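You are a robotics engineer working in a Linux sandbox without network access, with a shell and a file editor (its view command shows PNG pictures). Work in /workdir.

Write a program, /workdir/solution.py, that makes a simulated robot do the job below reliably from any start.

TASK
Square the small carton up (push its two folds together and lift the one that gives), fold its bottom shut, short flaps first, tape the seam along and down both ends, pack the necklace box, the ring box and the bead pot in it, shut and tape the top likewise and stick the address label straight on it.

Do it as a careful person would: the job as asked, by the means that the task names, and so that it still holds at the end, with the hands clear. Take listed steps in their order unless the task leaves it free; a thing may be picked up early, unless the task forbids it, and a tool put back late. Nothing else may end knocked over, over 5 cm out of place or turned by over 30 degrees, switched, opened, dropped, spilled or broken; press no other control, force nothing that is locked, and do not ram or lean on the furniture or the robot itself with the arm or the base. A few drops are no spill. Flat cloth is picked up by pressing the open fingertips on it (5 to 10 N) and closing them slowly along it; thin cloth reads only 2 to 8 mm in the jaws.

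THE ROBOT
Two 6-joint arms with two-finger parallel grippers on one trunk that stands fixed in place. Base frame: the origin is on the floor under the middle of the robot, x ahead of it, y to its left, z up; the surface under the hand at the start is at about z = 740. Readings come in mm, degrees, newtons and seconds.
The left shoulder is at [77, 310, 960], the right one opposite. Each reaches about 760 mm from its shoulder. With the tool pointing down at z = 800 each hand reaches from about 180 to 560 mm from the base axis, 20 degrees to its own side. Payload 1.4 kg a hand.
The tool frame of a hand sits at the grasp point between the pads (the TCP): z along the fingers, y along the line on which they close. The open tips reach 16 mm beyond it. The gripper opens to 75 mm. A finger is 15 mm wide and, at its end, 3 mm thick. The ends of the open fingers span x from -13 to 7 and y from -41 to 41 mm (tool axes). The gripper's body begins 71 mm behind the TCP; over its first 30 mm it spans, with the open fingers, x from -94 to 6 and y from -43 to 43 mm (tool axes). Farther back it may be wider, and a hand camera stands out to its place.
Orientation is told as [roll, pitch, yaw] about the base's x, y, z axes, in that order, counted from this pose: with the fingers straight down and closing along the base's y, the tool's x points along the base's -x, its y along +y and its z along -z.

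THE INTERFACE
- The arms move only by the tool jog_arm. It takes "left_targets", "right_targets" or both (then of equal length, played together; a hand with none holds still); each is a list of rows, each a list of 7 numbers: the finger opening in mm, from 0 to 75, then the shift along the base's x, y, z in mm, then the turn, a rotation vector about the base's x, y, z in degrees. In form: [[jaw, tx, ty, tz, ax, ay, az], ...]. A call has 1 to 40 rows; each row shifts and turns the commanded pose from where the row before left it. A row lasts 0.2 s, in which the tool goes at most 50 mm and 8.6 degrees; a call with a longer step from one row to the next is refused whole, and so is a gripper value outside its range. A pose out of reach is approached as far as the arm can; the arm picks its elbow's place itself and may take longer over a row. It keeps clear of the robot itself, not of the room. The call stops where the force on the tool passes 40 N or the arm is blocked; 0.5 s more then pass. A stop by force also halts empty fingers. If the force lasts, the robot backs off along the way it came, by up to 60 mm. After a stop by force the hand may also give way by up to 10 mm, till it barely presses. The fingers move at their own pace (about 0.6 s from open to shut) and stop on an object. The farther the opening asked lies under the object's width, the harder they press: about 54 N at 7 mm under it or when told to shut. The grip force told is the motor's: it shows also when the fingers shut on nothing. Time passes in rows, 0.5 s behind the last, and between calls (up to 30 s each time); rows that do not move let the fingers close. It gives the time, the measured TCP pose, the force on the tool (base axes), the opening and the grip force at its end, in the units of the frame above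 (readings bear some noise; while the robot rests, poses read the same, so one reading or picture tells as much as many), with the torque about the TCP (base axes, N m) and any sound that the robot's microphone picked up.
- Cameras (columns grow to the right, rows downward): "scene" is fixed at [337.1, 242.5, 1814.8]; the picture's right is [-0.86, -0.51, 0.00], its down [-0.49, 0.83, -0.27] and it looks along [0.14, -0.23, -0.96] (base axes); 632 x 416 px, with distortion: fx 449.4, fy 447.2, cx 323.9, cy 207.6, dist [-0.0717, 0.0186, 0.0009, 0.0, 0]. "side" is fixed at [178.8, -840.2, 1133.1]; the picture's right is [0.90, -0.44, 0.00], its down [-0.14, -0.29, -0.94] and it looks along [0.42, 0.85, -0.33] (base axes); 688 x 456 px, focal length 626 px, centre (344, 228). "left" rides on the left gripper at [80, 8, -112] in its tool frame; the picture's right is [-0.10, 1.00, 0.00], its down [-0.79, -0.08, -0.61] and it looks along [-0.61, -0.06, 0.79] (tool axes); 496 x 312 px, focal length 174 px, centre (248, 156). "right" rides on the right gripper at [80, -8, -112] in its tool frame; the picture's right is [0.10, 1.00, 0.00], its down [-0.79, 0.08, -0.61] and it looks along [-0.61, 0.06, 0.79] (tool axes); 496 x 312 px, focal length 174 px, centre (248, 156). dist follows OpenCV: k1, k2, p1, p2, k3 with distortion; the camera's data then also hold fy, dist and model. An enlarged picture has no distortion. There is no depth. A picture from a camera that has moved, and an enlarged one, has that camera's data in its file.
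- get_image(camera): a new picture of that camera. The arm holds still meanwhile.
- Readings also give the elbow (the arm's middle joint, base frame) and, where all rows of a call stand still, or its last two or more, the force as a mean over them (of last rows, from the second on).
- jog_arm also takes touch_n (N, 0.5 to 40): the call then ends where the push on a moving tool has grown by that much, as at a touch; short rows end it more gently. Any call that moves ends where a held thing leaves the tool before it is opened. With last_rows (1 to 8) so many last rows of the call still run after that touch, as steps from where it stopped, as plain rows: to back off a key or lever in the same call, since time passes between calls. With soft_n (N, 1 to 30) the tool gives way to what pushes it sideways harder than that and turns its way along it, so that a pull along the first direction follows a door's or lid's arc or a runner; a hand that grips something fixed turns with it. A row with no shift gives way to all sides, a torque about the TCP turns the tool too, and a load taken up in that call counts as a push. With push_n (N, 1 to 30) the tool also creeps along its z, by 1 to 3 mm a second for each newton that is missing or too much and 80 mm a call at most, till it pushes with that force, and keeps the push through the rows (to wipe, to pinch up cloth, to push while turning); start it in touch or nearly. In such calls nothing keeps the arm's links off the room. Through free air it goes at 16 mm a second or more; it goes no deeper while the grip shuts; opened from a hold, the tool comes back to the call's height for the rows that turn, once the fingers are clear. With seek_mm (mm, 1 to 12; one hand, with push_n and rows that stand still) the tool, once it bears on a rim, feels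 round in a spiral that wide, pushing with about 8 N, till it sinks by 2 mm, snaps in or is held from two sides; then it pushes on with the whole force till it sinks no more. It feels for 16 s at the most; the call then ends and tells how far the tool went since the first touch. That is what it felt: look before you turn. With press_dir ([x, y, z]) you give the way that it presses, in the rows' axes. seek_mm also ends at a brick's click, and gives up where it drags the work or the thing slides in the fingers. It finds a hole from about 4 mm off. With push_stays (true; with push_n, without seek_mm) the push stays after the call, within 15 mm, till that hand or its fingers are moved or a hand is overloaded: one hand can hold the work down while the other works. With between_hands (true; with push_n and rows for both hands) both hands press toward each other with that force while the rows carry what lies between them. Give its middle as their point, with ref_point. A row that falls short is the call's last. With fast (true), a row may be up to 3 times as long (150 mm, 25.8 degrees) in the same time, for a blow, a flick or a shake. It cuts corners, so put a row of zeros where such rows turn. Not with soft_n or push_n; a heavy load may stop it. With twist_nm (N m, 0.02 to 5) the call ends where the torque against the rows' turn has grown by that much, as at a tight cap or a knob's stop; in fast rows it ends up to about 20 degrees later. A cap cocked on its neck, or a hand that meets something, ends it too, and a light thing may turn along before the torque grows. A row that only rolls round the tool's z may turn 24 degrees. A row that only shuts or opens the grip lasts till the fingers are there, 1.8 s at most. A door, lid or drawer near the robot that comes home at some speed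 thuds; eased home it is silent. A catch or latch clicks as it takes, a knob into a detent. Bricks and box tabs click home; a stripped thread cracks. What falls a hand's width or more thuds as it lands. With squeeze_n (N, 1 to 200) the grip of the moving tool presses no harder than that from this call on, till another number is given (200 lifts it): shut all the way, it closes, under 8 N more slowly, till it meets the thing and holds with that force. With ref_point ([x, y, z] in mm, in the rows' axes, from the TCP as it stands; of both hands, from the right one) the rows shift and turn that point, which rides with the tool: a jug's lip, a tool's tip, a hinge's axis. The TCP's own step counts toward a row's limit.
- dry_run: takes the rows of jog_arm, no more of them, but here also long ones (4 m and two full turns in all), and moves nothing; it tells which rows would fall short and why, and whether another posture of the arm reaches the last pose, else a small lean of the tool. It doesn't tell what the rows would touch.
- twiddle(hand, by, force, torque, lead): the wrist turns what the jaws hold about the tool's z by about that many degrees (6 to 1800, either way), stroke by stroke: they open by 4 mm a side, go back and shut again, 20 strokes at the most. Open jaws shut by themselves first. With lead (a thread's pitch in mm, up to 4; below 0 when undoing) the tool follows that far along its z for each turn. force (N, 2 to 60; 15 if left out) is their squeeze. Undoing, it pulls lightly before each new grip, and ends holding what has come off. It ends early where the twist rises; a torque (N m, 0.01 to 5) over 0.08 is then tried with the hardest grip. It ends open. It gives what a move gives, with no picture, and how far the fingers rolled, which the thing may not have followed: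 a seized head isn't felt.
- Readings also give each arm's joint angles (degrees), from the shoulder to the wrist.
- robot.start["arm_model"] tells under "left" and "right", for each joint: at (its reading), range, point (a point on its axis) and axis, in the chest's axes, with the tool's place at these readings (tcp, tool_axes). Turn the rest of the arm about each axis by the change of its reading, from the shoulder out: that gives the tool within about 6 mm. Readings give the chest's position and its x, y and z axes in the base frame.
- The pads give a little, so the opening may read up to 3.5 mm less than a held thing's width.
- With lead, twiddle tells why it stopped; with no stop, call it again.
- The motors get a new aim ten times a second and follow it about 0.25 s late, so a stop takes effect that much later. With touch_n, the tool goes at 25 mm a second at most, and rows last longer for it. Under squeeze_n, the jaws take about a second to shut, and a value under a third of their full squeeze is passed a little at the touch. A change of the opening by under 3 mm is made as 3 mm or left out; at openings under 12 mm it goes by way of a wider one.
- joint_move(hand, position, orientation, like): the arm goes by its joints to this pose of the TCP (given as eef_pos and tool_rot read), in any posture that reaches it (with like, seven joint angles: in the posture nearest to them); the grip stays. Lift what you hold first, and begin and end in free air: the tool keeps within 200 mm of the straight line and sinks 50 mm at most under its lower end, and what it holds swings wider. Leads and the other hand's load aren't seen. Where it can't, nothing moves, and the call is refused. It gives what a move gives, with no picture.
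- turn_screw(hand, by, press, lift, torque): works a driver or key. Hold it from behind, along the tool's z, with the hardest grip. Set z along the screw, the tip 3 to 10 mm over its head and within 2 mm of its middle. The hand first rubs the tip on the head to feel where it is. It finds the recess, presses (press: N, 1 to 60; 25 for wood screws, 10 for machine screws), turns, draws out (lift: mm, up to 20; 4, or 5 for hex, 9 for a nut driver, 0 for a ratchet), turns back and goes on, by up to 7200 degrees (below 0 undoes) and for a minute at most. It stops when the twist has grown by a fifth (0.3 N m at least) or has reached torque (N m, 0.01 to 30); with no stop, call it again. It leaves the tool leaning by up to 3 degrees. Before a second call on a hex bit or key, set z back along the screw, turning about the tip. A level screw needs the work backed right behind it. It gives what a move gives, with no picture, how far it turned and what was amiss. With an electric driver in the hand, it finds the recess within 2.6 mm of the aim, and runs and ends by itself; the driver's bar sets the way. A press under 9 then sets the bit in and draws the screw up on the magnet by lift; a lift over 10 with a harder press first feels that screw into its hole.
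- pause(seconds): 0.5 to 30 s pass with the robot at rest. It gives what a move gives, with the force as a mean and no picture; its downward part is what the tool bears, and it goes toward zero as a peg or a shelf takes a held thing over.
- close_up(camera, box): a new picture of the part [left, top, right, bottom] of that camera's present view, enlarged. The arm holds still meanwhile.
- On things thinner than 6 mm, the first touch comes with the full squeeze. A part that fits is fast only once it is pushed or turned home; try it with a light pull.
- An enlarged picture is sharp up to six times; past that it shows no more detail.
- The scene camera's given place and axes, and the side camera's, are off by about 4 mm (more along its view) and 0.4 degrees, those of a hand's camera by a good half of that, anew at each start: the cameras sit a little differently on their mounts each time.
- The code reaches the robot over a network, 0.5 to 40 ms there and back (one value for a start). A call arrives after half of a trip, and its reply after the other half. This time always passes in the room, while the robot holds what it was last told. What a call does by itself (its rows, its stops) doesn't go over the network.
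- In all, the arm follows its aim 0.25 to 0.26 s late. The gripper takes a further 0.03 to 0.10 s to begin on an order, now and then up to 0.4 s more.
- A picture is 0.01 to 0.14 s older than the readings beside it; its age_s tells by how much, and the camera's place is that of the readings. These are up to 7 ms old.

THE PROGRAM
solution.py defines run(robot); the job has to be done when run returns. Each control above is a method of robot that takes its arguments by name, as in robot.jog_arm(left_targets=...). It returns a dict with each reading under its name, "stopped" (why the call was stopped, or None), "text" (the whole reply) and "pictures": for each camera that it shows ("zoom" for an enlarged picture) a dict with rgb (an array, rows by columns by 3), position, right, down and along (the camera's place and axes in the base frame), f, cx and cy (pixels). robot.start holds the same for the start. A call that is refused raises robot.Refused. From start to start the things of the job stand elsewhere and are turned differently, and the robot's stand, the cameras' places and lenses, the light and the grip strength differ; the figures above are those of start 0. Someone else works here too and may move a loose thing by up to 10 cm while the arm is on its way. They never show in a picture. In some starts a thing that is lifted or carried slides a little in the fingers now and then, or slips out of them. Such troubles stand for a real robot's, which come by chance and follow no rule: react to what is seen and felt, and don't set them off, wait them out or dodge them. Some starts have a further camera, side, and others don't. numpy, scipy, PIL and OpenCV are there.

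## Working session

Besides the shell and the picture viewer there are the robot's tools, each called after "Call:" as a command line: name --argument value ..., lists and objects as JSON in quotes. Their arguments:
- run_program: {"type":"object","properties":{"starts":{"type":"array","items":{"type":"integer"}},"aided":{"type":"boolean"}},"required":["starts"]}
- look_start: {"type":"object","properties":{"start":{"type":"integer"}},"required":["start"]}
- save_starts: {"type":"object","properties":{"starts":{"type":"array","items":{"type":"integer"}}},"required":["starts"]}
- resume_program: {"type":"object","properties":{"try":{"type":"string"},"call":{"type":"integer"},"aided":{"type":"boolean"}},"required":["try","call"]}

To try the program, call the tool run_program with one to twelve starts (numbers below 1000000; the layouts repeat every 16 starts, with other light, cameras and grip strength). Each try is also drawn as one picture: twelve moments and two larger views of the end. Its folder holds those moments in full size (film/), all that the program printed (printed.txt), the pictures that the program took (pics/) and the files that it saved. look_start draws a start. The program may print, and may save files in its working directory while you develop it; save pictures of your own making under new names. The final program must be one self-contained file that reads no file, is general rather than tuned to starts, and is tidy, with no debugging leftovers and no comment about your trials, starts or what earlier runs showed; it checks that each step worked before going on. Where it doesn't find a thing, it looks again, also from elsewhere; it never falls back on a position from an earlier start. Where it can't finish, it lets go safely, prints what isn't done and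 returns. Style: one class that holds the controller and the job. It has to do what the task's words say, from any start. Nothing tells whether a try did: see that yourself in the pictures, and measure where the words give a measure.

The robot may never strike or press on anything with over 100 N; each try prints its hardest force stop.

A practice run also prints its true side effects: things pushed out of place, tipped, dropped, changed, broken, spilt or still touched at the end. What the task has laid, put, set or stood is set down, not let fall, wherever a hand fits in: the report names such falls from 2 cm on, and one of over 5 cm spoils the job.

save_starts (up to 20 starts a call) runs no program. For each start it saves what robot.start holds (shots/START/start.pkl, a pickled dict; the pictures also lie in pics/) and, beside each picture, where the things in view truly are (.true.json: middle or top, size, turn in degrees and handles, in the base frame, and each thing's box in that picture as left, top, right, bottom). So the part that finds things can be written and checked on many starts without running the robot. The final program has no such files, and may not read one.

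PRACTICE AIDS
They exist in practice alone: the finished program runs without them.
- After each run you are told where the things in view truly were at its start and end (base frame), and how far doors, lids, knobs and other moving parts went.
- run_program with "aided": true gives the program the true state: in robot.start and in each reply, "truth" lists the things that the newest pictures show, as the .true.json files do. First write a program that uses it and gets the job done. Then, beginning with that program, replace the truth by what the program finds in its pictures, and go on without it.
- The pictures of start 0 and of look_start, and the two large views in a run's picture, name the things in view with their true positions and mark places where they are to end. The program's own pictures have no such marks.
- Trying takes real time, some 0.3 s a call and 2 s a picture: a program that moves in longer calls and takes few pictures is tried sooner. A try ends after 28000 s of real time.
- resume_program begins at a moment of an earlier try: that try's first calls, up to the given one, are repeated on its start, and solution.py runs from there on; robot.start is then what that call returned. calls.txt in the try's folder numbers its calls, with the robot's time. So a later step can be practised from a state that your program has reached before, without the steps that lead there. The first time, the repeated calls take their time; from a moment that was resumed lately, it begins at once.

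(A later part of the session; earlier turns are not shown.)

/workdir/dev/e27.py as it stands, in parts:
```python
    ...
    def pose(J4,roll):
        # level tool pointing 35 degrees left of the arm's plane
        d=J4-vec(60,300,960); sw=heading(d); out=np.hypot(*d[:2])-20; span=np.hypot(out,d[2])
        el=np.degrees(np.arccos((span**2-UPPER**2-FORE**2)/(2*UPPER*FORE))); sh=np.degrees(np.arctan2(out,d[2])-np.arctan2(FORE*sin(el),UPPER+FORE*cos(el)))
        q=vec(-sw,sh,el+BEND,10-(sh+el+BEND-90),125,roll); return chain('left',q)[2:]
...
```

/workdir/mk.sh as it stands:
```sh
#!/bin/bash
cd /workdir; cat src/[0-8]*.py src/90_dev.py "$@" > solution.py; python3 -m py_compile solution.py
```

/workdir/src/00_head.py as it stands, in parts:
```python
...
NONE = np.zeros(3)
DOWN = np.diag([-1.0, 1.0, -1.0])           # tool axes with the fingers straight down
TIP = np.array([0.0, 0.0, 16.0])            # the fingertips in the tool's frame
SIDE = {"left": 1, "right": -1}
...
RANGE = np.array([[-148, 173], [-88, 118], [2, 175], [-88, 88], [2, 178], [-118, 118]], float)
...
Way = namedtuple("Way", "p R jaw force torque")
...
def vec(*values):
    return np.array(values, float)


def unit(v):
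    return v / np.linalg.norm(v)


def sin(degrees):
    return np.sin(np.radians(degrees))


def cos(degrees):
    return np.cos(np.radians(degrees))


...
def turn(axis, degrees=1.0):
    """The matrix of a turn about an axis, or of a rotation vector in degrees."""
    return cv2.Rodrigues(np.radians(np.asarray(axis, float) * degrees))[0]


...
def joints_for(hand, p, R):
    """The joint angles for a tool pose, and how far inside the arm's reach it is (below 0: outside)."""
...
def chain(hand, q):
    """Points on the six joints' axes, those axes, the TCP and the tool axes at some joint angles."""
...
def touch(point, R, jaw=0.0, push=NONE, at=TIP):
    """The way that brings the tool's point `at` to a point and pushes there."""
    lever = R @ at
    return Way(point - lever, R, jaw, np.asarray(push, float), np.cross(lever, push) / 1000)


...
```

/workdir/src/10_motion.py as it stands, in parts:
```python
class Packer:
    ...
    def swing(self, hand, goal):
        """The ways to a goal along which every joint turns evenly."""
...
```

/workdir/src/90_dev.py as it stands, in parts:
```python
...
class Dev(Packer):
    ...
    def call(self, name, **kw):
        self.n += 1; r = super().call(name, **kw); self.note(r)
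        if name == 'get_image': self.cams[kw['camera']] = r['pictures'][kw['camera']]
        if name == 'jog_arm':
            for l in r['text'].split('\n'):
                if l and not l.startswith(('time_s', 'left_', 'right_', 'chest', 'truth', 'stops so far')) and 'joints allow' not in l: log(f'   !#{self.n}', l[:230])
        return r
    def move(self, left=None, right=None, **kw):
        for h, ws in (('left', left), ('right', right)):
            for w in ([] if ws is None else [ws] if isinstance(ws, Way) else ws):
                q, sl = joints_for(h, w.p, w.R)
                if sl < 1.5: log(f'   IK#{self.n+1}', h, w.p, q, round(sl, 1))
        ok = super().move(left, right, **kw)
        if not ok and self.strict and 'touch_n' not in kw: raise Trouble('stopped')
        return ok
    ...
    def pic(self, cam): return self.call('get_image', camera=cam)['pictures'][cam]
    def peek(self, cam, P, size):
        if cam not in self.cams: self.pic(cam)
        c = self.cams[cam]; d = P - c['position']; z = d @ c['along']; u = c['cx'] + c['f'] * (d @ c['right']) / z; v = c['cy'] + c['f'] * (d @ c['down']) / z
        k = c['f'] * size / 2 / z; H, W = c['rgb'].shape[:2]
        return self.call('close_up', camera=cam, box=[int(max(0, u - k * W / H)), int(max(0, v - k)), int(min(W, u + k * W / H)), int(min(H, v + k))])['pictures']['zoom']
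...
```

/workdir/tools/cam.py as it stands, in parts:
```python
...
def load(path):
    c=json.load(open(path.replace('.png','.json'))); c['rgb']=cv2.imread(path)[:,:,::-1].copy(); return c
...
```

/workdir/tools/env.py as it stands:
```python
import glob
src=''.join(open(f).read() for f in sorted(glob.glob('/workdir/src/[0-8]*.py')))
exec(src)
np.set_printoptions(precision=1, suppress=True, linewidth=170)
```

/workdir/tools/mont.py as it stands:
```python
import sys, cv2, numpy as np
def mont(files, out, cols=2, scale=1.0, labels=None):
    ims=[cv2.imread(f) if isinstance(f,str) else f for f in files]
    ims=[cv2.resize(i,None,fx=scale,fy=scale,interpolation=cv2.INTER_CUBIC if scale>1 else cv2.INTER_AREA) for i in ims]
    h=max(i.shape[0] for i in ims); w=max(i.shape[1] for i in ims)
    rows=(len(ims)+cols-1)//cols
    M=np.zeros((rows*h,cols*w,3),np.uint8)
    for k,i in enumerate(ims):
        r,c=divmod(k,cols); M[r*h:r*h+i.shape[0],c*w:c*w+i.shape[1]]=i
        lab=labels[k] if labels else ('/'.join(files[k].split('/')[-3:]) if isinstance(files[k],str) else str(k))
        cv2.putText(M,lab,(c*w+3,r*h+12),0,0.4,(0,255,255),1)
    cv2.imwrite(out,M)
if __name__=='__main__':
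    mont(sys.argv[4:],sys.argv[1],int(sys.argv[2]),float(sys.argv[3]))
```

```bash
cd /workdir; cat tools/ik4.py | head -30; echo ------; cat tools/tapeik.py | head -60
```

```text
exec(open('tools/env.py').read())
def segs(h,w):
    q,s=joints_for(h,w.p,w.R); P,_,p,R=chain(h,q)
    return [('upper',P[1],P[2]),('fore',P[2],P[3]),('link',P[3],P[4]),('hand',P[4],P[4]+R@vec(44,0,80))],P
def dist(a,b):
    t=np.linspace(0,1,20)[:,None]; A=a[1]+(a[2]-a[1])*t; B=b[1]+(b[2]-b[1])*t
    return np.linalg.norm(A[:,None]-B[None],axis=2).min()
def gap(L,R): return min(dist(x,y) for x in segs('left',L)[0] for y in segs('right',R)[0])
if __name__=='__main__':
  for cx,cy,yaw in ((450,-160,-50),(420,-195,-40),(470,-170,-55)):
    ex=vec(cos(yaw),sin(yaw),0); f=np.cross(Z,ex)
    for psi in (60,68):
      for p0 in (35,45,55):
        out=[]
        for a,h in ((0,105),(0,73),(45,135),(90,70)):
            z=cos(psi)*(turn(-ex,p0+a)@f)+sin(psi)*ex; w=touch(vec(cx,cy,740+h)-ex*103.5,axes(z,-ex),60,ex*7,at=vec(-7,0,16))
            q,s=joints_for('left',w.p,w.R); out.append((round(s),int(q[3]),int(q[5]),int(segs('left',w)[1][3][0])))
        print(cx,cy,yaw,psi,p0,out)
    for lean in (25,38):
      for t in (0,20,35):
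        RR=turn(-ex,-t)@turn(f,lean)@np.column_stack([-f,-ex,-Z])
        print('  R',lean,t,[(round(joints_for('right',*touch(vec(cx,cy,740+h)+ex*103.5,RR)[:2])[1])) for h in (70,140,220)],RR[:,2].round(2).tolist())
------
exec(open('tools/ik4.py').read().split("if __name__")[0]); exec(open('dev/t1.py').read())
import itertools
def hand_points(jaw):
    pts=[]
    for s in (1,-1):
        for x0,x1,z,t in ((7,-8,16,3),(7,-25,-5,7),(7,-60,-35,15),(7,-100,-52,24)):
            pts+=[(x,s*(jaw/2+t),z) for x in np.linspace(x0,x1,3)]
        pts+=[(x,s*43,z) for x in (6,-44,-94) for z in (-71,-101)]+[(x,s*30,z) for x in (-14,-74) for z in (-130,-166,-195)]
    return np.array(pts+[(80+a,b,-112+c) for a in (-12,12) for b in (-20,20) for c in (-12,12)]+[(40,0,-115)],float)
def box_dist(P,o,R,half): 
    d=np.abs((P-o)@R)-half; return np.where((d>0).any(1),np.linalg.norm(np.maximum(d,0),axis=1),d.max(1)).min()
def gun_clear(P,roller,G):
    return min(box_dist(P,roller+G@vec(*c),G,vec(*h)) for c,h in (((-30,0,15),(43,29,30)),((-111,0,53),(52,30,52)),((-228,0,35),(60,25,14))))
def full(h,w):
    q,s=joints_for(h,w.p,w.R); P,H,p,_=chain(h,q); t=np.cross(H,p-P)@w.force/1000+H@w.torque; qc=q+np.degrees(t/STIFF)
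    s=min(s,(qc-RANGE[:,0]).min(),(RANGE[:,1]-qc).min()); Pc,_,pc,Rc=chain(h,qc)
    for J in (P,Pc):
        for k in (3,4): s=min(s,(J[k][0]-np.interp(J[k][2],[860,900,940,1000],[212,186,122,90]))/2)
    return s,np.linalg.norm(pc-w.p),np.linalg.norm(turn_vector(Rc@w.R.T))
def cmd(h,w): return Way(*command_for(h,w),0,0,0)
def gun_poses(o,ex,g):
    t=lambda al,z,e,F:(o+ex*al+Z*z,gun_axes(ex,e),F)
    return [t(115,-55,88,-5*ex),t(115,5,88,-3*ex),t(60,12,88,-8*Z),t(0,12,70,-9*Z),t(-60,12,50,-9*Z),t(-103,12,36,-6*Z),t(-115,-16,36,6*ex),t(-115,-55,36,6*ex),t(-115,-55,55,5*ex),t(-145,-55,55,NONE)]
if __name__=='__main__':
  for beta in (15,30,0):
   g=grip(beta,1,-190)
   for z in (847,915):
    print('beta',beta,'z',z)
    for yaw in (-60,-50,-40):
      ex=vec(cos(yaw),sin(yaw),0)
      for x in (410,440,470):
        print('  ',yaw,x,[(y,round(min(S:=[full('right',gun_way(g,r,G,F))[0] for r,G,F in gun_poses(vec(x,y,z),ex,g)])),int(np.argmin(S))) for y in (-60,-100,-140,-180,-220)])
```

```bash
cd /workdir; python3 - <<'E'
import json,pickle
for s in range(16):
    T={t['name']:t for t in json.load(open(f'shots/{s}/pics/000_scene.true.json'))['things']}
    c=json.load(open(f'shots/{s}/pics/000_scene.json'))
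    st=pickle.load(open(f'shots/{s}/start.pkl','rb'))
    print(s,[round(x) for x in c['position']],[round(x,2) for x in c['along']],round(c['f']),st['pictures']['scene']['rgb'].shape[:2],list(st['pictures']),'wall',T.get('small carton left wall',{}).get('now'),T.get('small carton back wall',{}).get('centre'),st['chest position'],[k for k in T if 'carton' not in k and k not in ('necklace box','ring box','bead pot','address label')])
E
```

```text
0 [337, 242, 1815] [0.14, -0.23, -0.96] 449 (416, 632) ['scene', 'right', 'left', 'side'] wall 2.0 [537.0, -303.0, 751.0] [0.2, -0.0, 960.1] []
1 [322, 331, 1837] [0.16, -0.46, -0.87] 497 (416, 632) ['scene', 'right', 'left', 'side'] wall 2.0 [517.0, -319.0, 751.0] [-0.1, 0.1, 960.1] ['label feeder']
2 [732, 62, 1886] [-0.18, -0.2, -0.96] 479 (416, 632) ['scene', 'right', 'left', 'side'] wall 2.0 [437.0, -262.0, 751.0] [0.1, -0.0, 960.1] []
3 [367, 205, 1840] [0.11, -0.33, -0.94] 468 (416, 632) ['scene', 'right', 'left', 'side'] wall 2.0 [585.0, -145.0, 751.0] [0.1, 0.0, 960.1] []
4 [189, 96, 1768] [0.32, -0.13, -0.94] 393 (416, 632) ['scene', 'right', 'left', 'side'] wall 2.0 [615.0, -249.0, 751.0] [-0.1, -0.0, 959.9] ['red tape gun']
5 [156, 304, 1767] [0.23, -0.36, -0.9] 437 (416, 632) ['scene', 'right', 'left', 'side'] wall 2.0 [419.0, -194.0, 751.0] [-0.0, 0.1, 959.9] ['label feeder']
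6 [163, 217, 1778] [0.26, -0.32, -0.91] 404 (416, 632) ['scene', 'right', 'left', 'side'] wall 2.0 [454.0, -176.0, 751.0] [-0.0, -0.0, 960.2] []
7 [314, 7, 1769] [0.14, -0.03, -0.99] 408 (416, 632) ['scene', 'right', 'left', 'side'] wall 2.0 [586.0, -36.0, 751.0] [0.0, -0.0, 960.1] ['label feeder']
8 [327, 238, 1852] [0.13, -0.34, -0.93] 426 (416, 632) ['scene', 'right', 'left', 'side'] wall 2.0 [475.0, -320.0, 751.0] [-0.1, 0.1, 959.9] []
9 [591, 62, 1836] [-0.1, -0.24, -0.97] 518 (416, 632) ['scene', 'right', 'left', 'side'] wall 2.0 [500.0, -383.0, 751.0] [0.0, 0.0, 960.0] ['red tape gun']
10 [821, 284, 2074] [-0.21, -0.34, -0.92] 527 (416, 632) ['scene', 'right', 'left', 'side'] wall 2.0 [475.0, -320.0, 751.0] [0.1, -0.1, 959.9] []
11 [671, 97, 1827] [-0.16, -0.29, -0.94] 468 (416, 632) ['scene', 'right', 'left', 'side'] wall 2.0 [482.0, -396.0, 751.0] [0.1, 0.0, 960.1] ['red tape gun']
12 [200, 312, 1806] [0.21, -0.31, -0.93] 428 (416, 632) ['scene', 'right', 'left', 'side'] wall 2.0 [396.0, -197.0, 751.0] [-0.1, 0.2, 960.1] []
13 [345, 366, 1755] [0.11, -0.45, -0.89] 527 (416, 632) ['scene', 'right', 'left', 'side'] wall 2.0 [559.0, -241.0, 751.0] [-0.0, -0.0, 959.9] []
14 [713, 25, 1779] [-0.21, -0.29, -0.93] 527 (416, 632) ['scene', 'right', 'left', 'side'] wall 2.0 [450.0, -329.0, 751.0] [0.2, -0.1, 960.1] ['label feeder']
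15 [353, 210, 1802] [0.12, -0.29, -0.95] 527 (416, 632) ['scene', 'right', 'left', 'side'] wall 2.0 [409.0, -232.0, 751.0] [-0.1, 0.1, 960.1] ['red tape gun']
```

```bash
cd /workdir; cat > dev/e31.py <<'E'
def run(robot):
    c=Dev(robot); c.strict=False
    park={'left':touch(vec(250,460,1020),turn(Y,-20)@DOWN,75),'right':touch(vec(200,-560,1020),turn(Y,-20)@DOWN,75)}
    c.move(c.swing('left',park['left']),c.swing('right',park['right'])); c.pic('scene')
    t=c.truth['small carton']; ex=vec(cos(t['yaw']),sin(t['yaw']),0); m=vec(*t['centre'])+ex*70; out=[]; T0=dict(c.truth)
    zoom=c.peek('scene',m,450)
    rng=np.random.default_rng(1)
    pts=np.array([(7,s*45,16) for s in (1,-1)]+[(-100,s*60,-52) for s in (1,-1)]+[(92,0,-112),(-44,0,-200)])
    for hand in SIDE:
        n=0; tries=0
        while n<22 and tries<400000:
            tries+=1
            q=rng.uniform(RANGE[:,0]+6,RANGE[:,1]-6); q[0]=rng.uniform(-60,80); q[1]=rng.uniform(-30,85)
            P,H,p,R=chain(hand,q); cam=p+R@vec(80,0,-112); d=R.T@(m-cam)
            if not 220<np.linalg.norm(d)<430 or unit(d)@vec(-.61,0,.79)<cos(32) or unit(d)[2]>cos(12) or (cam-m)[2]<.6*np.linalg.norm(d): continue
            if joints_for(hand,p,R)[1]<5 or np.abs(joints_for(hand,p,R)[0]-q).max()>1: continue
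            ws=c.swing(hand,Way(p,R,75,NONE,NONE)); ok=True
            for w in ws:
                A=w.p+pts@w.R.T; J=chain(hand,joints_for(hand,w.p,w.R)[0])[0]
                if A[:,2].min()<865 or A[:,0].max()>640 or A[:,0].min()<220 and w is ws[-1] or J[3:,0].min()<200 and J[3:,2].min()<1010 or J[:,2].min()<900: ok=False
            if not ok: continue
            c.move(**{hand:ws},speed=240,rest=1); r=c.call('get_image',camera=hand); n+=1
            out.append((hand,r['pictures'][hand],r[hand+'_joint angles'] if hand+'_joint angles' in r else c.read[hand+'_joint angles'],c.pose(hand),joints_for(hand,ws[-2].p,ws[-2].R)[0] if len(ws)>1 else q))
        c.move(**{hand:c.swing(hand,park[hand])})
    pickle.dump((T0,out,c.cams['scene'],zoom),open('hc.pkl','wb'))
E
./mk.sh dev/e31.py
```

```text
(no output)
```

Call:
run_program --starts '[0,4,8]' --aided true

```text
start 0: the program ran to its end; ended at 208 s after 93 calls; force stops 0; side effects: none; picture: runs/071_start0/film.png
truly, at the start (base frame, mm): small carton middle [552.0, -164.0, 742.0], turned -96.0 degrees; necklace box middle [378.0, 56.0, 753.0], turned 81.0 degrees; small carton inside top [508.0, -159.0, 813.0], turned -96.0 degrees; ring box middle [292.0, 49.0, 758.0], turned 53.0 degrees; bead pot middle [315.0, 266.0, 767.0], turned 86.0 degrees; address label middle [554.0, 98.0, 815.0], turned -69.0 degrees; small carton back bottom flap middle [451.0, -294.0, 751.0], turned to 0.0 degrees (shut 90.0, open 0.0); small carton front bottom flap middle [466.0, -155.0, 742.0], turned to 0.0 degrees (shut 90.0, open 0.0); small carton left bottom flap middle [473.0, -125.0, 748.0], turned to 0.0 degrees (shut 90.0, open 0.0); small carton right bottom flap middle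 [452.0, -324.0, 744.0], turned to -0.0 degrees (shut 90.0, open 0.0); small carton back wall middle [537.0, -303.0, 751.0], turned to 178.0 degrees (shut 90.0, open 0.0); small carton left wall middle [555.0, -134.0, 748.0], turned to 2.0 degrees (shut 90.0, open 0.0); small carton right wall middle [533.0, -333.0, 744.0], turned to 2.0 degrees (shut 90.0, open 0.0); small carton back top flap middle [623.0, -313.0, 751.0], turned to 0.0 degrees (shut 90.0, open 0.0); small carton front top flap middle [638.0, -174.0, 742.0], turned to 0.0 degrees (shut 90.0, open 0.0); small carton left top flap middle [637.0, -143.0, 748.0], turned to 0.0 degrees (shut 90.0, open 0.0)
truly, at the end (base frame, mm): small carton middle [552.0, -164.0, 742.0], turned -96.0 degrees; necklace box middle [378.0, 56.0, 753.0], turned 81.0 degrees; small carton inside top [508.0, -159.0, 813.0], turned -96.0 degrees; ring box middle [292.0, 49.0, 758.0], turned 53.0 degrees; bead pot middle [315.0, 266.0, 767.0], turned 86.0 degrees; address label middle [554.0, 98.0, 815.0], turned -69.0 degrees; red tape gun middle [449.0, -513.0, 769.0], turned 5.0 degrees; small carton right bottom flap middle [452.0, -324.0, 744.0], turned to -0.0 degrees (shut 90.0, open 0.0)
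truly, parts that move: small carton back bottom flap turns from 90 (shut) to 0 (open) degrees: 0 at the start, 0 to 0 on the way, 0 at the end; small carton front bottom flap turns from 90 (shut) to 0 (open) degrees: 0 at the start, 0 to 0 on the way, 0 at the end; small carton left bottom flap turns from 90 (shut) to 0 (open) degrees: 0 at the start, 0 to 0 on the way, 0 at the end; small carton right bottom flap turns from 90 (shut) to 0 (open) degrees: -0 at the start, -0 to -0 on the way, -0 at the end; small carton back wall turns from 90 (shut) to 0 (open) degrees: 178 at the start, 178 to 178 on the way, 178 at the end; small carton left wall turns from 90 (shut) to 0 (open) degrees: 2 at the start, 2 to 2 on the way, 2 at the end; small carton right wall turns from 90 (shut) to 0 (open) degrees: 2 at the start, 2 to 2 on the way, 2 at the end; small carton back top flap turns from 90 (shut) to 0 (open) degrees: 0 at the start, 0 to 0 on the way, 0 at the end

start 4: the program ran to its end; ended at 207 s after 93 calls; force stops 0; side effects: none; picture: runs/071_start4/film.png
truly, at the start (base frame, mm): small carton middle [475.0, -249.0, 742.0], turned 0.0 degrees; necklace box middle [431.0, 43.0, 753.0], turned 179.0 degrees; small carton inside top [475.0, -293.0, 813.0], turned 0.0 degrees; ring box middle [463.0, -61.0, 758.0], turned 178.0 degrees; bead pot middle [521.0, 140.0, 767.0], turned 166.0 degrees; address label middle [617.0, 81.0, 815.0], turned -78.0 degrees; small carton left bottom flap middle [444.0, -331.0, 748.0], turned to 0.0 degrees (shut 90.0, open 0.0); small carton left wall middle [445.0, -249.0, 748.0], turned to 2.0 degrees (shut 90.0, open 0.0); small carton front bottom flap middle [475.0, -335.0, 742.0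], turned to 0.0 degrees (shut 90.0, open 0.0); small carton left top flap middle [445.0, -166.0, 748.0], turned to 0.0 degrees (shut 90.0, open 0.0); small carton front top flap middle [475.0, -162.0, 742.0], turned to 0.0 degrees (shut 90.0, open 0.0); red tape gun middle [499.0, -513.0, 769.0], turned 5.0 degrees; small carton back bottom flap middle [614.0, -335.0, 751.0], turned to 0.0 degrees (shut 90.0, open 0.0); small carton back wall middle [615.0, -249.0, 751.0], turned to 178.0 degrees (shut 90.0, open 0.0); small carton back top flap middle [615.0, -163.0, 751.0], turned to 0.0 degrees (shut 90.0, open 0.0); small carton right bottom flap middle [645.0, -331.0, 744.0], turned to -0.0 degrees (shut 90.0, open 0.0)
truly, at the end (base frame, mm): small carton middle [475.0, -249.0, 742.0], turned 0.0 degrees; necklace box middle [431.0, 43.0, 753.0], turned 179.0 degrees; small carton inside top [475.0, -293.0, 813.0], turned 0.0 degrees; ring box middle [463.0, -61.0, 758.0], turned 178.0 degrees; bead pot middle [521.0, 140.0, 767.0], turned 166.0 degrees; address label middle [617.0, 81.0, 815.0], turned -78.0 degrees; red tape gun middle [499.0, -513.0, 769.0], turned 5.0 degrees; small carton left bottom flap middle [444.0, -331.0, 748.0], turned to 0.0 degrees (shut 90.0, open 0.0)
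truly, parts that move: small carton left bottom flap turns from 90 (shut) to 0 (open) degrees: 0 at the start, 0 to 0 on the way, 0 at the end; small carton left wall turns from 90 (shut) to 0 (open) degrees: 2 at the start, 2 to 2 on the way, 2 at the end; small carton front bottom flap turns from 90 (shut) to 0 (open) degrees: 0 at the start, 0 to 0 on the way, 0 at the end; small carton left top flap turns from 90 (shut) to 0 (open) degrees: 0 at the start, 0 to 0 on the way, 0 at the end; small carton front top flap turns from 90 (shut) to 0 (open) degrees: 0 at the start, 0 to 0 on the way, 0 at the end; small carton back bottom flap turns from 90 (shut) to 0 (open) degrees: 0 at the start, 0 to 0 on the way, 0 at the end; small carton back wall turns from 90 (shut) to 0 (open) degrees: 178 at the start, 178 to 178 on the way, 178 at the end; small carton back top flap turns from 90 (shut) to 0 (open) degrees: 0 at the start, 0 to 0 on the way, 0 at the end

start 8: the program crashed; ended at 4 s after 2 calls; force stops 0; side effects: none; picture: runs/071_start8/film.png
truly, at the start (base frame, mm): necklace box middle [443.0, 192.0, 753.0], turned -17.0 degrees; small carton inside top [430.0, -180.0, 813.0], turned -90.0 degrees; ring box middle [603.0, -40.0, 758.0], turned 40.0 degrees; bead pot middle [419.0, 3.0, 767.0], turned -1.0 degrees; address label middle [588.0, 80.0, 815.0], turned -90.0 degrees; small carton left bottom flap middle [393.0, -150.0, 748.0], turned to 0.0 degrees (shut 90.0, open 0.0); small carton front bottom flap middle [389.0, -180.0, 742.0], turned to 0.0 degrees (shut 90.0, open 0.0); small carton back bottom flap middle [389.0, -320.0, 751.0], turned to 0.0 degrees (shut 90.0, open 0.0); small carton left wall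 middle [475.0, -150.0, 748.0], turned to 2.0 degrees (shut 90.0, open 0.0); small carton right bottom flap middle [392.0, -350.0, 744.0], turned to -0.0 degrees (shut 90.0, open 0.0); small carton back wall middle [475.0, -320.0, 751.0], turned to 178.0 degrees (shut 90.0, open 0.0); small carton right wall middle [475.0, -350.0, 744.0], turned to 2.0 degrees (shut 90.0, open 0.0); small carton left top flap middle [557.0, -150.0, 748.0], turned to 0.0 degrees (shut 90.0, open 0.0); small carton front top flap middle [561.0, -180.0, 742.0], turned to 0.0 degrees (shut 90.0, open 0.0); small carton back top flap middle [561.0, -320.0, 751.0], turned to 0.0 degrees (shut 90.0, open 0.0); small carton right top flap middle [557.0, -350.0, 744.0], turned to -0.0 degrees (shut 90.0, open 0.0)
truly, at the end (base frame, mm): necklace box middle [443.0, 192.0, 753.0], turned -17.0 degrees; small carton inside top [430.0, -180.0, 813.0], turned -90.0 degrees; ring box middle [603.0, -40.0, 758.0], turned 40.0 degrees; bead pot middle [419.0, 3.0, 767.0], turned -1.0 degrees; address label middle [588.0, 80.0, 815.0], turned -90.0 degrees; small carton right bottom flap middle [392.0, -350.0, 744.0], turned to -0.0 degrees (shut 90.0, open 0.0); small carton back bottom flap middle [389.0, -320.0, 751.0], turned to 0.0 degrees (shut 90.0, open 0.0); red tape gun middle [498.0, -563.0, 769.0], turned 5.0 degrees; small carton right wall middle [475.0, -350.0, 744.0], turned to 2.0 degrees (shut 90.0, open 0.0)
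truly, parts that move: small carton left bottom flap turns from 90 (shut) to 0 (open) degrees: 0 at the start, 0 to 0 on the way, 0 at the end; small carton front bottom flap turns from 90 (shut) to 0 (open) degrees: 0 at the start, 0 to 0 on the way, 0 at the end; small carton back bottom flap turns from 90 (shut) to 0 (open) degrees: 0 at the start, 0 to 0 on the way, 0 at the end; small carton left wall turns from 90 (shut) to 0 (open) degrees: 2 at the start, 2 to 2 on the way, 2 at the end; small carton right bottom flap turns from 90 (shut) to 0 (open) degrees: -0 at the start, -0 to -0 on the way, -0 at the end; small carton back wall turns from 90 (shut) to 0 (open) degrees: 178 at the start, 178 to 178 on the way, 178 at the end; small carton right wall turns from 90 (shut) to 0 (open) degrees: 2 at the start, 2 to 2 on the way, 2 at the end; small carton left top flap turns from 90 (shut) to 0 (open) degrees: 0 at the start, 0 to 0 on the way, 0 at the end
Traceback (most recent call last):
  File "solution.py", line 280, in run
    t=c.truth['small carton']; ex=vec(cos(t['yaw']),sin(t['yaw']),0); m=vec(*t['centre'])+ex*70; out=[]; T0=dict(c.truth)
      ~~~~~~~^^^^^^^^^^^^^^^^
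KeyError: 'small carton'
```

```bash
cd /workdir; python3 tools/mont.py view/a.png 4 0.6 $(ls runs/071_start0/pics/*_left.png | sed -n 2,9p) $(ls runs/071_start0/pics/*_right.png | sed -n 2,9p); cat runs/071_start0/log.txt | head
```

```text
(no output)
```

View /workdir/view/a.png

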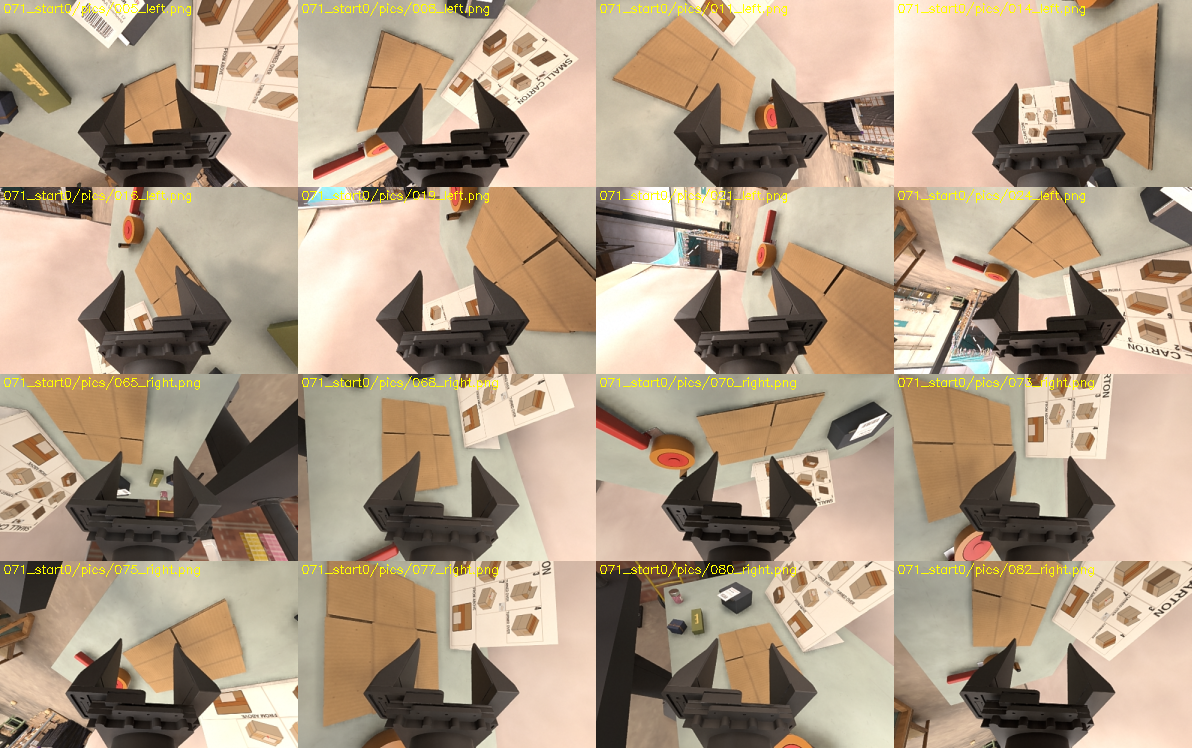

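```bash
cd /workdir; cat > tools/calstudy.py <<'E'
exec(open('tools/env.py').read())
import pickle,sys
from scipy.optimize import least_squares
from scipy.ndimage import map_coordinates
def proj(c,P,d=np.zeros(6)):
    A=turn(d[3:])@np.column_stack([c['right'],c['down'],c['along']]); L=(P-np.array(c['position'])-d[:3])@A
    return L[:,:2]/L[:,2:]*c['f']+[c['cx'],c['cy']]
def outline(t,cam):
    o=vec(*t['centre'][:2],0); ex=vec(cos(t['yaw']),sin(t['yaw']),0); f=np.cross(Z,ex); P=[];N=[]
    for x in np.arange(-95,240,8):
        for s in (1,-1): P.append((x,s*121.7)); N.append(s*f)
    for y in np.arange(-115,116,8):
        P+=[(-102,y),(242,y)]; N+=[-ex,ex]
    P=np.array(P); N=np.array(N); W=o+P[:,:1]*ex+P[:,1:]*f
    hi=np.interp(P[:,0],[-100,40,240],[747,752.5,752.5]); lo=np.interp(P[:,0],[-100,100,240],[740,740,745])
    W[:,2]=np.where(((cam-W)*N).sum(1)<0,hi,lo); return W,N
def fit(c,t,draw=None):
    im=c['rgb'].astype(float); S=im.sum(2)+10; F=(im[...,0]-im[...,2])/S; dark=cv2.dilate(((S<300)&(F<.07)).astype(np.uint8),np.ones((1,1)))
    W,N=outline(t,np.array(c['position'])); d=np.zeros(6)
    G=np.clip((F-.11)/.04,-1,1); G[dark>0]=0
    best=None
    for a in np.arange(-8,8.1,1):
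      for b in np.arange(-8,8.1,1):
        e=np.r_[0,0,0,np.array(c['right'])*a+np.array(c['down'])*b]; s=0
        for k in (-14,-6,6,14):
            uv=proj(c,W+N*k,e); s+=-np.sign(k)*map_coordinates(G,[uv[:,1]-.5,uv[:,0]-.5],order=1).sum()
        if best is None or s>best[0]: best=(s,e)
    d=best[1]
    for reach in (10,6,4,3,3):
        uv=proj(c,W,d); T=proj(c,W+np.cross(Z,N),d)-uv; n=np.c_[T[:,1],-T[:,0]]; n/=np.linalg.norm(n,axis=1)[:,None]; n*=np.sign(((proj(c,W+N,d)-uv)*n).sum(1))[:,None]
        s=np.arange(-reach-3,reach+3.01,.25); Q=uv[:,None]+n[:,None]*s[None,:,None]
        pr=map_coordinates(F,[Q[...,1]-.5,Q[...,0]-.5],order=1,cval=np.nan); dk=map_coordinates(dark.astype(float),[Q[...,1]-.5,Q[...,0]-.5],order=1)
        ins=pr[:,:8].mean(1); out=pr[:,-8:].mean(1); ok=(ins-out>.08)&(dk.max(1)<.3)&np.isfinite(pr).all(1)
        off=s[0]+.25*np.clip((pr-out[:,None])/(ins-out+1e-9)[:,None],0,1.0).sum(1)-.125
        goal=(uv+n*off[:,None])[ok]
        r=least_squares(lambda e:np.r_[((proj(c,W[ok],e)-goal)*n[ok]).sum(1),e[:3]/60],d,loss='soft_l1',f_scale=.4); d=r.x
    cov=np.linalg.inv(r.jac.T@r.jac)*.3**2
    if draw is not None:
        o=cv2.resize(c['rgb'][:,:,::-1],None,fx=2,fy=2)
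        for p,k in zip(proj(c,W,d),ok): cv2.circle(o,tuple(np.round(p*2).astype(int).tolist()),1,(0,255,0) if k else (0,0,255),-1)
        cv2.imwrite(draw,o)
    return d,np.sqrt(np.diag(cov)),ok.sum(),np.median(np.abs(r.fun)),(W[ok],n[ok],goal)
if __name__=='__main__':
  res={}
  for s in sys.argv[1:]:
    T,out,scene,zoom=pickle.load(open(f'runs/{s}/hc.pkl','rb')); res[s]=[]
    for k,(hand,c,q,pose,prev) in enumerate(out):
        d,sd,n,rms,obs=fit(c,T['small carton'],f'/tmp/f_{s}_{k:02}.png'); q=np.delete(q,2)
        p,R=pose; cam=np.array(c['position']); tip=p+R@TIP; e=cam+d[:3]+turn(d[3:])@(tip-cam)-tip
        print(s[-2:],hand[0],k,q.round().astype(int),'dcam',d[:3],'rot(tool)',R.T@d[3:],'dtip',e,n,round(rms,2),round(sd[3:].max(),2))
        res[s].append((hand,c,q,pose,prev,d,sd,obs))
  pickle.dump(res,open('/tmp/cal.pkl','wb'))
E
python3 tools/calstudy.py 071_start0 071_start4
```

```text
t0 l 0 [ 41  53  51  52 104 -64] dcam [20.7 13.4  7.1] rot(tool) [3.7 0.2 2.5] dtip [10.4 16.6  2.2] 66 0.6 0.47
t0 l 1 [ 51  49  53  50 119 -10] dcam [ 5.3 13.2 11.4] rot(tool) [-0.3  2.8  4.4] dtip [ 1.2 15.6  3.2] 115 0.4 0.2
t0 l 2 [ 68  60  51  18 135 -90] dcam [11.8 -7.1 11.9] rot(tool) [2.7 0.5 5.7] dtip [9.6 3.  2.5] 132 0.34 0.13
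t0 l 3 [ 61  48  76 -15 115 109] dcam [  1.4 -10.7 -12.5] rot(tool) [-3.  -2.3  4.6] dtip [  1.4  -5.6 -12.3] 81 0.63 0.31
t0 l 4 [42 35 97 -5 58 92] dcam [-2.1  1.6  3.6] rot(tool) [-3.3 -0.9  1.4] dtip [-3.1  5.1 -0.7] 91 0.31 0.36
t0 l 5 [ 42  44  94 -31  66  87] dcam [  4.7   8.4 -10.8] rot(tool) [-2.3  0.5  1.8] dtip [  3.4   7.5 -13.5] 68 0.26 0.43
t0 l 6 [34 63 59 -9 22 87] dcam [-0.3 -9.8  1.5] rot(tool) [-2.5 -1.3  0.2] dtip [ 1.3 -7.6 -4.1] 63 0.21 0.22
t0 l 7 [38 49 50 51 74  1] dcam [ 5.  13.3  5.2] rot(tool) [-1.2  2.9  2. ] dtip [ 1.  14.8 -1.4] 135 0.31 0.13
t0 l 8 [  57   39   88   10  120 -107] dcam [30.2 -7.2 18.7] rot(tool) [ 4.8 -2.8  4.4] dtip [19.3  5.  10.5] 114 0.48 0.34
t0 l 9 [ 42  50  45  59  92 -40] dcam [ 9.7 12.   8.1] rot(tool) [1.2 2.2 3.7] dtip [ 3.1 15.2  1.6] 120 0.26 0.23
t0 l 10 [ 58  52  63  37 151 -48] dcam [2.8 3.4 9.2] rot(tool) [-0.6  1.8  5.2] dtip [1.3 9.6 4.6] 67 0.29 1.1
t0 l 11 [  45   50   78  -16   97 -110] dcam [35.6  2.9  1.4] rot(tool) [ 4.9 -3.9  0.9] dtip [24.5  7.6 -9. ] 114 0.59 0.49
t0 l 12 [ 60  49  55  32 138 -41] dcam [ 4.4 11.5  8.1] rot(tool) [0.2 1.4 4.6] dtip [ 2.6 14.1  0.9] 100 0.39 0.36
t0 l 13 [48 50 60 11 77 81] dcam [ -6.3 -14.7 -12. ] rot(tool) [-4.5 -1.8  4. ] dtip [ -4.8  -9.7 -14.4] 73 0.39 0.39
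t0 l 14 [ 55  63  38  40 132 -61] dcam [7.9 7.  7.2] rot(tool) [0.6 1.1 5. ] dtip [ 4.7 11.9  0.4] 105 0.33 0.39
t0 l 15 [  62   52   82  -18  158 -105] dcam [ 17.6 143.8  -3.4] rot(tool) [ -9.3 -12.1  -3.4] dtip [  3.8 106.5   3.1] 50 0.29 1.47
t0 l 16 [ 35  41  74  12  91 -73] dcam [7.2 9.5 6. ] rot(tool) [2.  1.  3.5] dtip [ 3.2 12.6 -2.4] 103 0.24 0.31
t0 l 17 [ 35  38  67  33  64 -82] dcam [1.3 6.7 0.1] rot(tool) [1.5 1.4 2.2] dtip [-0.5  9.9 -6.3] 114 0.45 0.26
t0 l 18 [52 46 64 19 96 88] dcam [ 2.6  8.6 -7.4] rot(tool) [-2.9 -0.3  2.9] dtip [ 1.9 10.1 -9.2] 87 0.37 0.27
t0 l 19 [  60   43   93  -18  118 -100] dcam [14.2 -1.1 10.9] rot(tool) [ 3.5 -0.4  4.4] dtip [11.4  7.3  0.2] 130 0.32 0.15
t0 l 20 [  44   46   62   40   88 -105] dcam [ 1.4 -0.6  4.5] rot(tool) [2.4 1.1 3.5] dtip [ 0.4  8.3 -1.4] 125 0.66 0.33
t0 l 21 [ 53  58  42  41 100  59] dcam [ 0.1  8.4 -4.7] rot(tool) [-3.4  0.7  3.6] dtip [-1.   9.5 -7.9] 115 0.35 0.13
t0 r 22 [ -2  14 103  59  71 -83] dcam [  7.1 -11.   -1.4] rot(tool) [-2.1 -0.6 -2.2] dtip [-0.5 -9.4 -0.2] 95 0.12 0.16
t0 r 23 [-28  45  63  69  37  75] dcam [ 5.  -5.5 -2.8] rot(tool) [ 2.1  1.1 -0.4] dtip [ 2.  -1.4 -3. ] 126 0.29 0.18
t0 r 24 [ -8  -4 124  34  78  13] dcam [-5.6 -8.1  5.3] rot(tool) [ 0.7  2.  -2. ] dtip [-8.1 -4.9  1.2] 122 0.27 0.11
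t0 r 25 [-8 18 96 20 59 98] dcam [19.3 -9.6  2.5] rot(tool) [ 4.  -0.1  0.6] dtip [12.2 -7.6 -4.1] 108 0.35 0.2
t0 r 26 [15 31 78 81 94 64] dcam [-0.4 -2.8 11.3] rot(tool) [ 2.2  0.3 -2.8] dtip [-2.  -2.7 10.7] 125 0.31 0.14
t0 r 27 [-16  32 101  11  44  90] dcam [ 4.4 -8.  -2.8] rot(tool) [ 1.7  0.7 -0.1] dtip [ 1.9 -5.3 -4.7] 108 0.35 0.17
t0 r 28 [-27  27 105  53  22  90] dcam [  7.6 -18.1  -4.2] rot(tool) [2.6 1.4 0.4] dtip [  3.6 -12.4  -1.5] 93 0.26 0.26
t0 r 29 [ 18  13  87  51 104  96] dcam [ -5.1 -12.8  -1.3] rot(tool) [ 1.9 -0.1 -2.9] dtip [ -5.2 -12.6  -1.6] 99 0.16 0.24
t0 r 30 [  0  17  90  35  76 104] dcam [17.8 -4.7  3.1] rot(tool) [ 4.6 -0.7 -0.9] dtip [10.1 -4.  -1.8] 121 0.43 0.59
t0 r 31 [   3   25   92   43   83 -102] dcam [ 7.8 -8.5 -2.1] rot(tool) [-1.9 -1.5 -2.1] dtip [-0.2 -7.8 -2.1] 111 0.39 0.24
t0 r 32 [ 25  -6 149 -11 137 -51] dcam [  4.  -11.3   8.9] rot(tool) [-1.2  0.  -4.2] dtip [ 0.5 -9.3  1.5] 96 0.24 0.12
t0 r 33 [  46   -1  136   13  128 -103] dcam [ 9.3 -7.4 11.8] rot(tool) [-0.9 -1.6 -3.7] dtip [  2.8 -10.9   8.9] 126 0.3 0.17
t0 r 34 [ 25  22 112  14 145 -70] dcam [11.5 -7.2 10.6] rot(tool) [-1.3 -0.7 -4.3] dtip [ 5.1 -6.5  4.4] 100 0.25 0.61
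t0 r 35 [ 21  -2 125  33 120  58] dcam [ -9.1 -13.8   1.7] rot(tool) [ 0.8  0.6 -4.3] dtip [-7.1 -9.9  0.2] 103 0.29 0.18
t0 r 36 [   3   14  107   38  127 -104] dcam [ 0.  -5.2 -5.6] rot(tool) [ 0.4 -0.9 -2.9] dtip [-3.5 -4.  -6.4] 75 0.28 0.23
t0 r 37 [ -9  -8 140 -18  48  93] dcam [3.6 0.5 3. ] rot(tool) [ 2.2 -0.3 -0.5] dtip [ 1.9  0.3 -0.8] 85 0.31 0.52
t0 r 38 [-10  44  74  64  23  91] dcam [132.8  -1.5   1.9] rot(tool) [11.2 -2.7  7.7] dtip [96.3 -2.4  1.9] 49 0.23 2.47
t0 r 39 [ 24   3 140 -11  68  83] dcam [-4.1  0.5 -3.3] rot(tool) [ 2.3 -0.9 -1.8] dtip [-4.8 -2.4 -5. ] 62 0.31 0.47
t0 r 40 [ -7   3 105  61  74 -72] dcam [ 5.2 -5.3  5. ] rot(tool) [-2.2  0.7 -2. ] dtip [-2.2 -3.7  3.2] 118 0.22 0.19
t0 r 41 [  0 -12 128  42  74  59] dcam [-7.6  0.8  1.5] rot(tool) [ 2.  -0.  -1.6] dtip [-9.3 -0.1  0.3] 130 0.31 0.16
t0 r 42 [-29  37  79  70  35  18] dcam [ 3.5 -8.9  1.2] rot(tool) [ 0.5  1.9 -0.7] dtip [ 1.2 -4.3  1.1] 129 0.21 0.14
t0 r 43 [ 30  26  88  77 110  39] dcam [-1.4 -2.4 16.2] rot(tool) [ 1.9  1.  -3.2] dtip [-4.  -2.6 14.5] 92 0.29 0.24
t4 l 0 [ 40  51  54  50 104 -65] dcam [14.2  4.6  7.9] rot(tool) [ 0.1 -2.7  1.6] dtip [ 9.2 -0.2 10. ] 25 0.13 1.32
t4 l 1 [ 51  49  54  50 119 -10] dcam [10.5 21.1  8.1] rot(tool) [ 2.4 -2.4  0.6] dtip [ 6.5 13.2  9.9] 74 0.29 0.14
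t4 l 2 [ 69  69  44   2 161 -74] dcam [-10.2  -1.4   4.8] rot(tool) [-1.2 -1.2  0.1] dtip [-11.2  -4.3   7.3] 37 0.12 0.24
t4 l 3 [ 68  61  52  18 136 -90] dcam [-11.8 -10.9   8.6] rot(tool) [-0.6 -0.3  1. ] dtip [-12.4 -11.3   8.5] 92 0.25 0.18
t4 l 4 [ 61  48  77 -16 115 109] dcam [-14.9 -10.4  -2.8] rot(tool) [ 0.5 -0.1  3. ] dtip [-13.5 -10.6   2.3] 60 0.17 2.16
t4 l 5 [42 34 97 -4 58 92] dcam [ 6.6 58.2 25. ] rot(tool) [1.6 5.3 0.1] dtip [-1.2 46.8 28.9] 81 0.18 0.41
t4 l 6 [ 42  44  94 -31  66  87] dcam [ 0.1 -0.6  4.5] rot(tool) [ 0.8 -1.1  2.3] dtip [2.2 0.6 9.7] 36 0.24 4.33
t4 l 7 [ 34  63  60 -10  22  87] dcam [-1.8 15.4  2.7] rot(tool) [0.1 2.  2.4] dtip [-6.  12.9  7.1] 49 0.26 1.14
t4 l 8 [38 49 49 52 74  2] dcam [12.6 30.8  3.9] rot(tool) [ 2.9 -1.8  1.4] dtip [ 8.7 24.7 10.4] 93 0.23 0.13
t4 l 9 [  57   40   88   10  120 -107] dcam [-9.7 -4.4 12.4] rot(tool) [-0.6  0.1 -0. ] dtip [-9.1 -5.4 13.1] 69 0.35 0.35
t4 l 10 [ 43  37  81   1  90 -82] dcam [-15.2   0.9  15.1] rot(tool) [-2.1 -0.2  1.8] dtip [-14.2   0.3  17.1] 59 0.33 0.44
t4 l 11 [ 42  49  46  59  92 -40] dcam [-3.5  4.2  7.4] rot(tool) [-0.6 -1.9  0.3] dtip [-3.3  1.1 11.4] 82 0.34 0.26
t4 l 12 [ 58  52  63  37 151 -48] dcam [-2.4  0.   1.8] rot(tool) [-0.2 -1.7 -1. ] dtip [-2.9 -4.7  3.4] 33 0.25 2.31
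t4 l 13 [  45   50   78  -16   97 -110] dcam [-11.5 -11.6  18.1] rot(tool) [-0.3  0.5  2. ] dtip [-10.2 -10.1  16.6] 69 0.32 0.97
t4 l 14 [ 60  49  56  32 138 -41] dcam [ 4.9  4.5 10.3] rot(tool) [ 0.6 -2.3  0.4] dtip [ 1.2 -0.8 11. ] 63 0.3 0.25
t4 l 15 [48 50 60 11 77 81] dcam [ 0.8 -3.1  9.8] rot(tool) [-0.4  0.7  1.1] dtip [-0.3 -4.9  9.8] 48 0.26 3.03
t4 l 16 [ 55  62  40  39 132 -62] dcam [15.5 25.6  2.6] rot(tool) [ 0.5 -4.3 -1. ] dtip [ 9.3 16.3  5.2] 75 0.35 0.27
t4 l 17 [  62   52   83  -18  158 -104] dcam [-2.4  3.   1.9] rot(tool) [-1.4 -0.6 -0.6] dtip [-2.2 -0.7  4.2] 38 0.22 1.39
t4 l 18 [ 35  38  66  34  64 -83] dcam [-18.5  10.2   4.3] rot(tool) [-3.7 -0.5  0.6] dtip [-14.2   7.3   9.5] 79 0.2 0.31
t4 l 19 [52 46 64 19 96 88] dcam [23.3 17.5 14.1] rot(tool) [ 0.7  3.3 -1.3] dtip [20.2 10.5 10.7] 64 0.24 0.33
t4 l 20 [  60   42   94  -18  118 -101] dcam [-8.9 -2.6 15.5] rot(tool) [-0.9 -0.4  0.9] dtip [-9.6 -3.3 15.9] 93 0.27 0.14
t4 l 21 [  44   46   62   40   88 -104] dcam [-6.7 17.4  0.1] rot(tool) [-3.7 -1.1 -0.5] dtip [-5.6 10.   5.6] 82 0.25 0.26
t4 r 22 [-32  46  68  69  17  41] dcam [11.5 12.8  7.6] rot(tool) [ 3.2 -0.6 -2.2] dtip [ 8.9 12.4  4.2] 116 0.27 0.16
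t4 r 23 [ -2  15 102  60  71 -83] dcam [ 33.9 -32.6   7.5] rot(tool) [-6.1 -0.6 -5.7] dtip [ 12.6 -30.8   9.5] 75 0.22 0.28
t4 r 24 [-29  45  62  70  37  75] dcam [13.4 24.8  9.5] rot(tool) [ 3.7 -2.8 -3. ] dtip [ 8.3 19.6  6.3] 123 0.35 0.2
t4 r 25 [  6 -22 160 -21 100 -68] dcam [-5.2  0.7 -4.9] rot(tool) [-0.3  1.8 -5.3] dtip [ -7.3  -1.7 -13.8] 89 0.14 0.24
t4 r 26 [ -8  -5 124  33  79  13] dcam [ 8.1 -3.2  8.7] rot(tool) [ 2.3  3.5 -5.1] dtip [3.5 1.8 1.1] 105 0.2 0.25
t4 r 27 [-8 18 96 20 59 98] dcam [ 3.  14.4 -4.7] rot(tool) [ 2.6 -1.8 -3.5] dtip [ 1.5 10.5 -5.4] 91 0.34 0.5
t4 r 28 [15 31 78 81 94 64] dcam [ -3.9 -13.8  18.6] rot(tool) [ 1.8  1.7 -5.9] dtip [-4.5 -7.9 15.4] 64 0.24 0.26
t4 r 29 [-16  32 102  11  44  90] dcam [16.5 14.  -4.2] rot(tool) [ 3.8 -1.5 -2.4] dtip [12.2 11.6 -7.9] 92 0.38 0.26
t4 r 30 [-27  27 105  53  22  90] dcam [ 5.6 30.5  7.9] rot(tool) [ 0.7 -3.6 -3. ] dtip [ 4.3 22.7  2.7] 75 0.35 1.55
t4 r 31 [ 18  13  87  51 104  97] dcam [18.1 18.9  0.8] rot(tool) [ 5.3 -2.4 -5.3] dtip [13.4 13.8  1.7] 91 0.3 0.23
t4 r 32 [  0  18  89  36  76 104] dcam [ 4.7 -4.1 -0.9] rot(tool) [ 3.3  0.  -3.3] dtip [ 2.6 -2.9 -2.6] 122 0.29 0.21
t4 r 33 [   3   25   93   43   84 -102] dcam [9.5 3.4 5.1] rot(tool) [-2.9  1.  -3.9] dtip [-0.  -2.5  0.2] 65 0.3 0.19
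t4 r 34 [ 25  -6 148 -10 137 -51] dcam [16.2 -1.6 17.6] rot(tool) [-1.3  2.  -7.5] dtip [10.1 -3.9  4.7] 92 0.18 0.19
t4 r 35 [  46   -1  136   13  128 -102] dcam [14.2 -7.1 16.9] rot(tool) [-1.3 -1.1 -5. ] dtip [  7.2 -13.7  13.3] 122 0.44 0.33
t4 r 36 [ 25  22 112  14 145 -70] dcam [50.  30.9 40.4] rot(tool) [ -5.    3.2 -11.4] dtip [29.3 18.3 25.1] 94 0.46 0.35
t4 r 37 [ 21  -2 124  33 120  58] dcam [-22.3 -36.9 -18.3] rot(tool) [-2.2 -0.8 -7.6] dtip [-13.1 -24.6 -15.4] 77 0.18 0.34
t4 r 38 [   3   14  107   38  127 -104] dcam [19.9 15.6  7. ] rot(tool) [-1.8  1.6 -7.1] dtip [7.8 7.2 6.2] 63 0.29 0.83
t4 r 39 [-10  -8 140 -18  47  93] dcam [-3.1 12.1 -9.1] rot(tool) [ 1.5 -1.7 -3.7] dtip [-2.5  8.1 -7.8] 58 0.18 1.88
t4 r 40 [-10  45  73  66  23  90] dcam [39.1 32.5  5.7] rot(tool) [ 3.9 -5.4  1.2] dtip [26.5 22.8 -1.4] 41 0.28 1.96
t4 r 41 [ 24   4 139 -11  68  83] dcam [-2.4 -6.9  8.5] rot(tool) [ 2.5  1.2 -2.6] dtip [-4.7 -4.4  6.1] 26 0.19 0.4
t4 r 42 [ -7   3 106  60  74 -72] dcam [12.5  0.5 13.7] rot(tool) [-2.5  3.2 -4.8] dtip [-0.5 -0.9  6.3] 115 0.27 0.13
t4 r 43 [ 12  -7 111  47 100  59] dcam [-34.  -41.5 -31.7] rot(tool) [-2.9 -0.1 -7.4] dtip [-24.1 -29.2 -25.9] 79 0.25 0.38
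```

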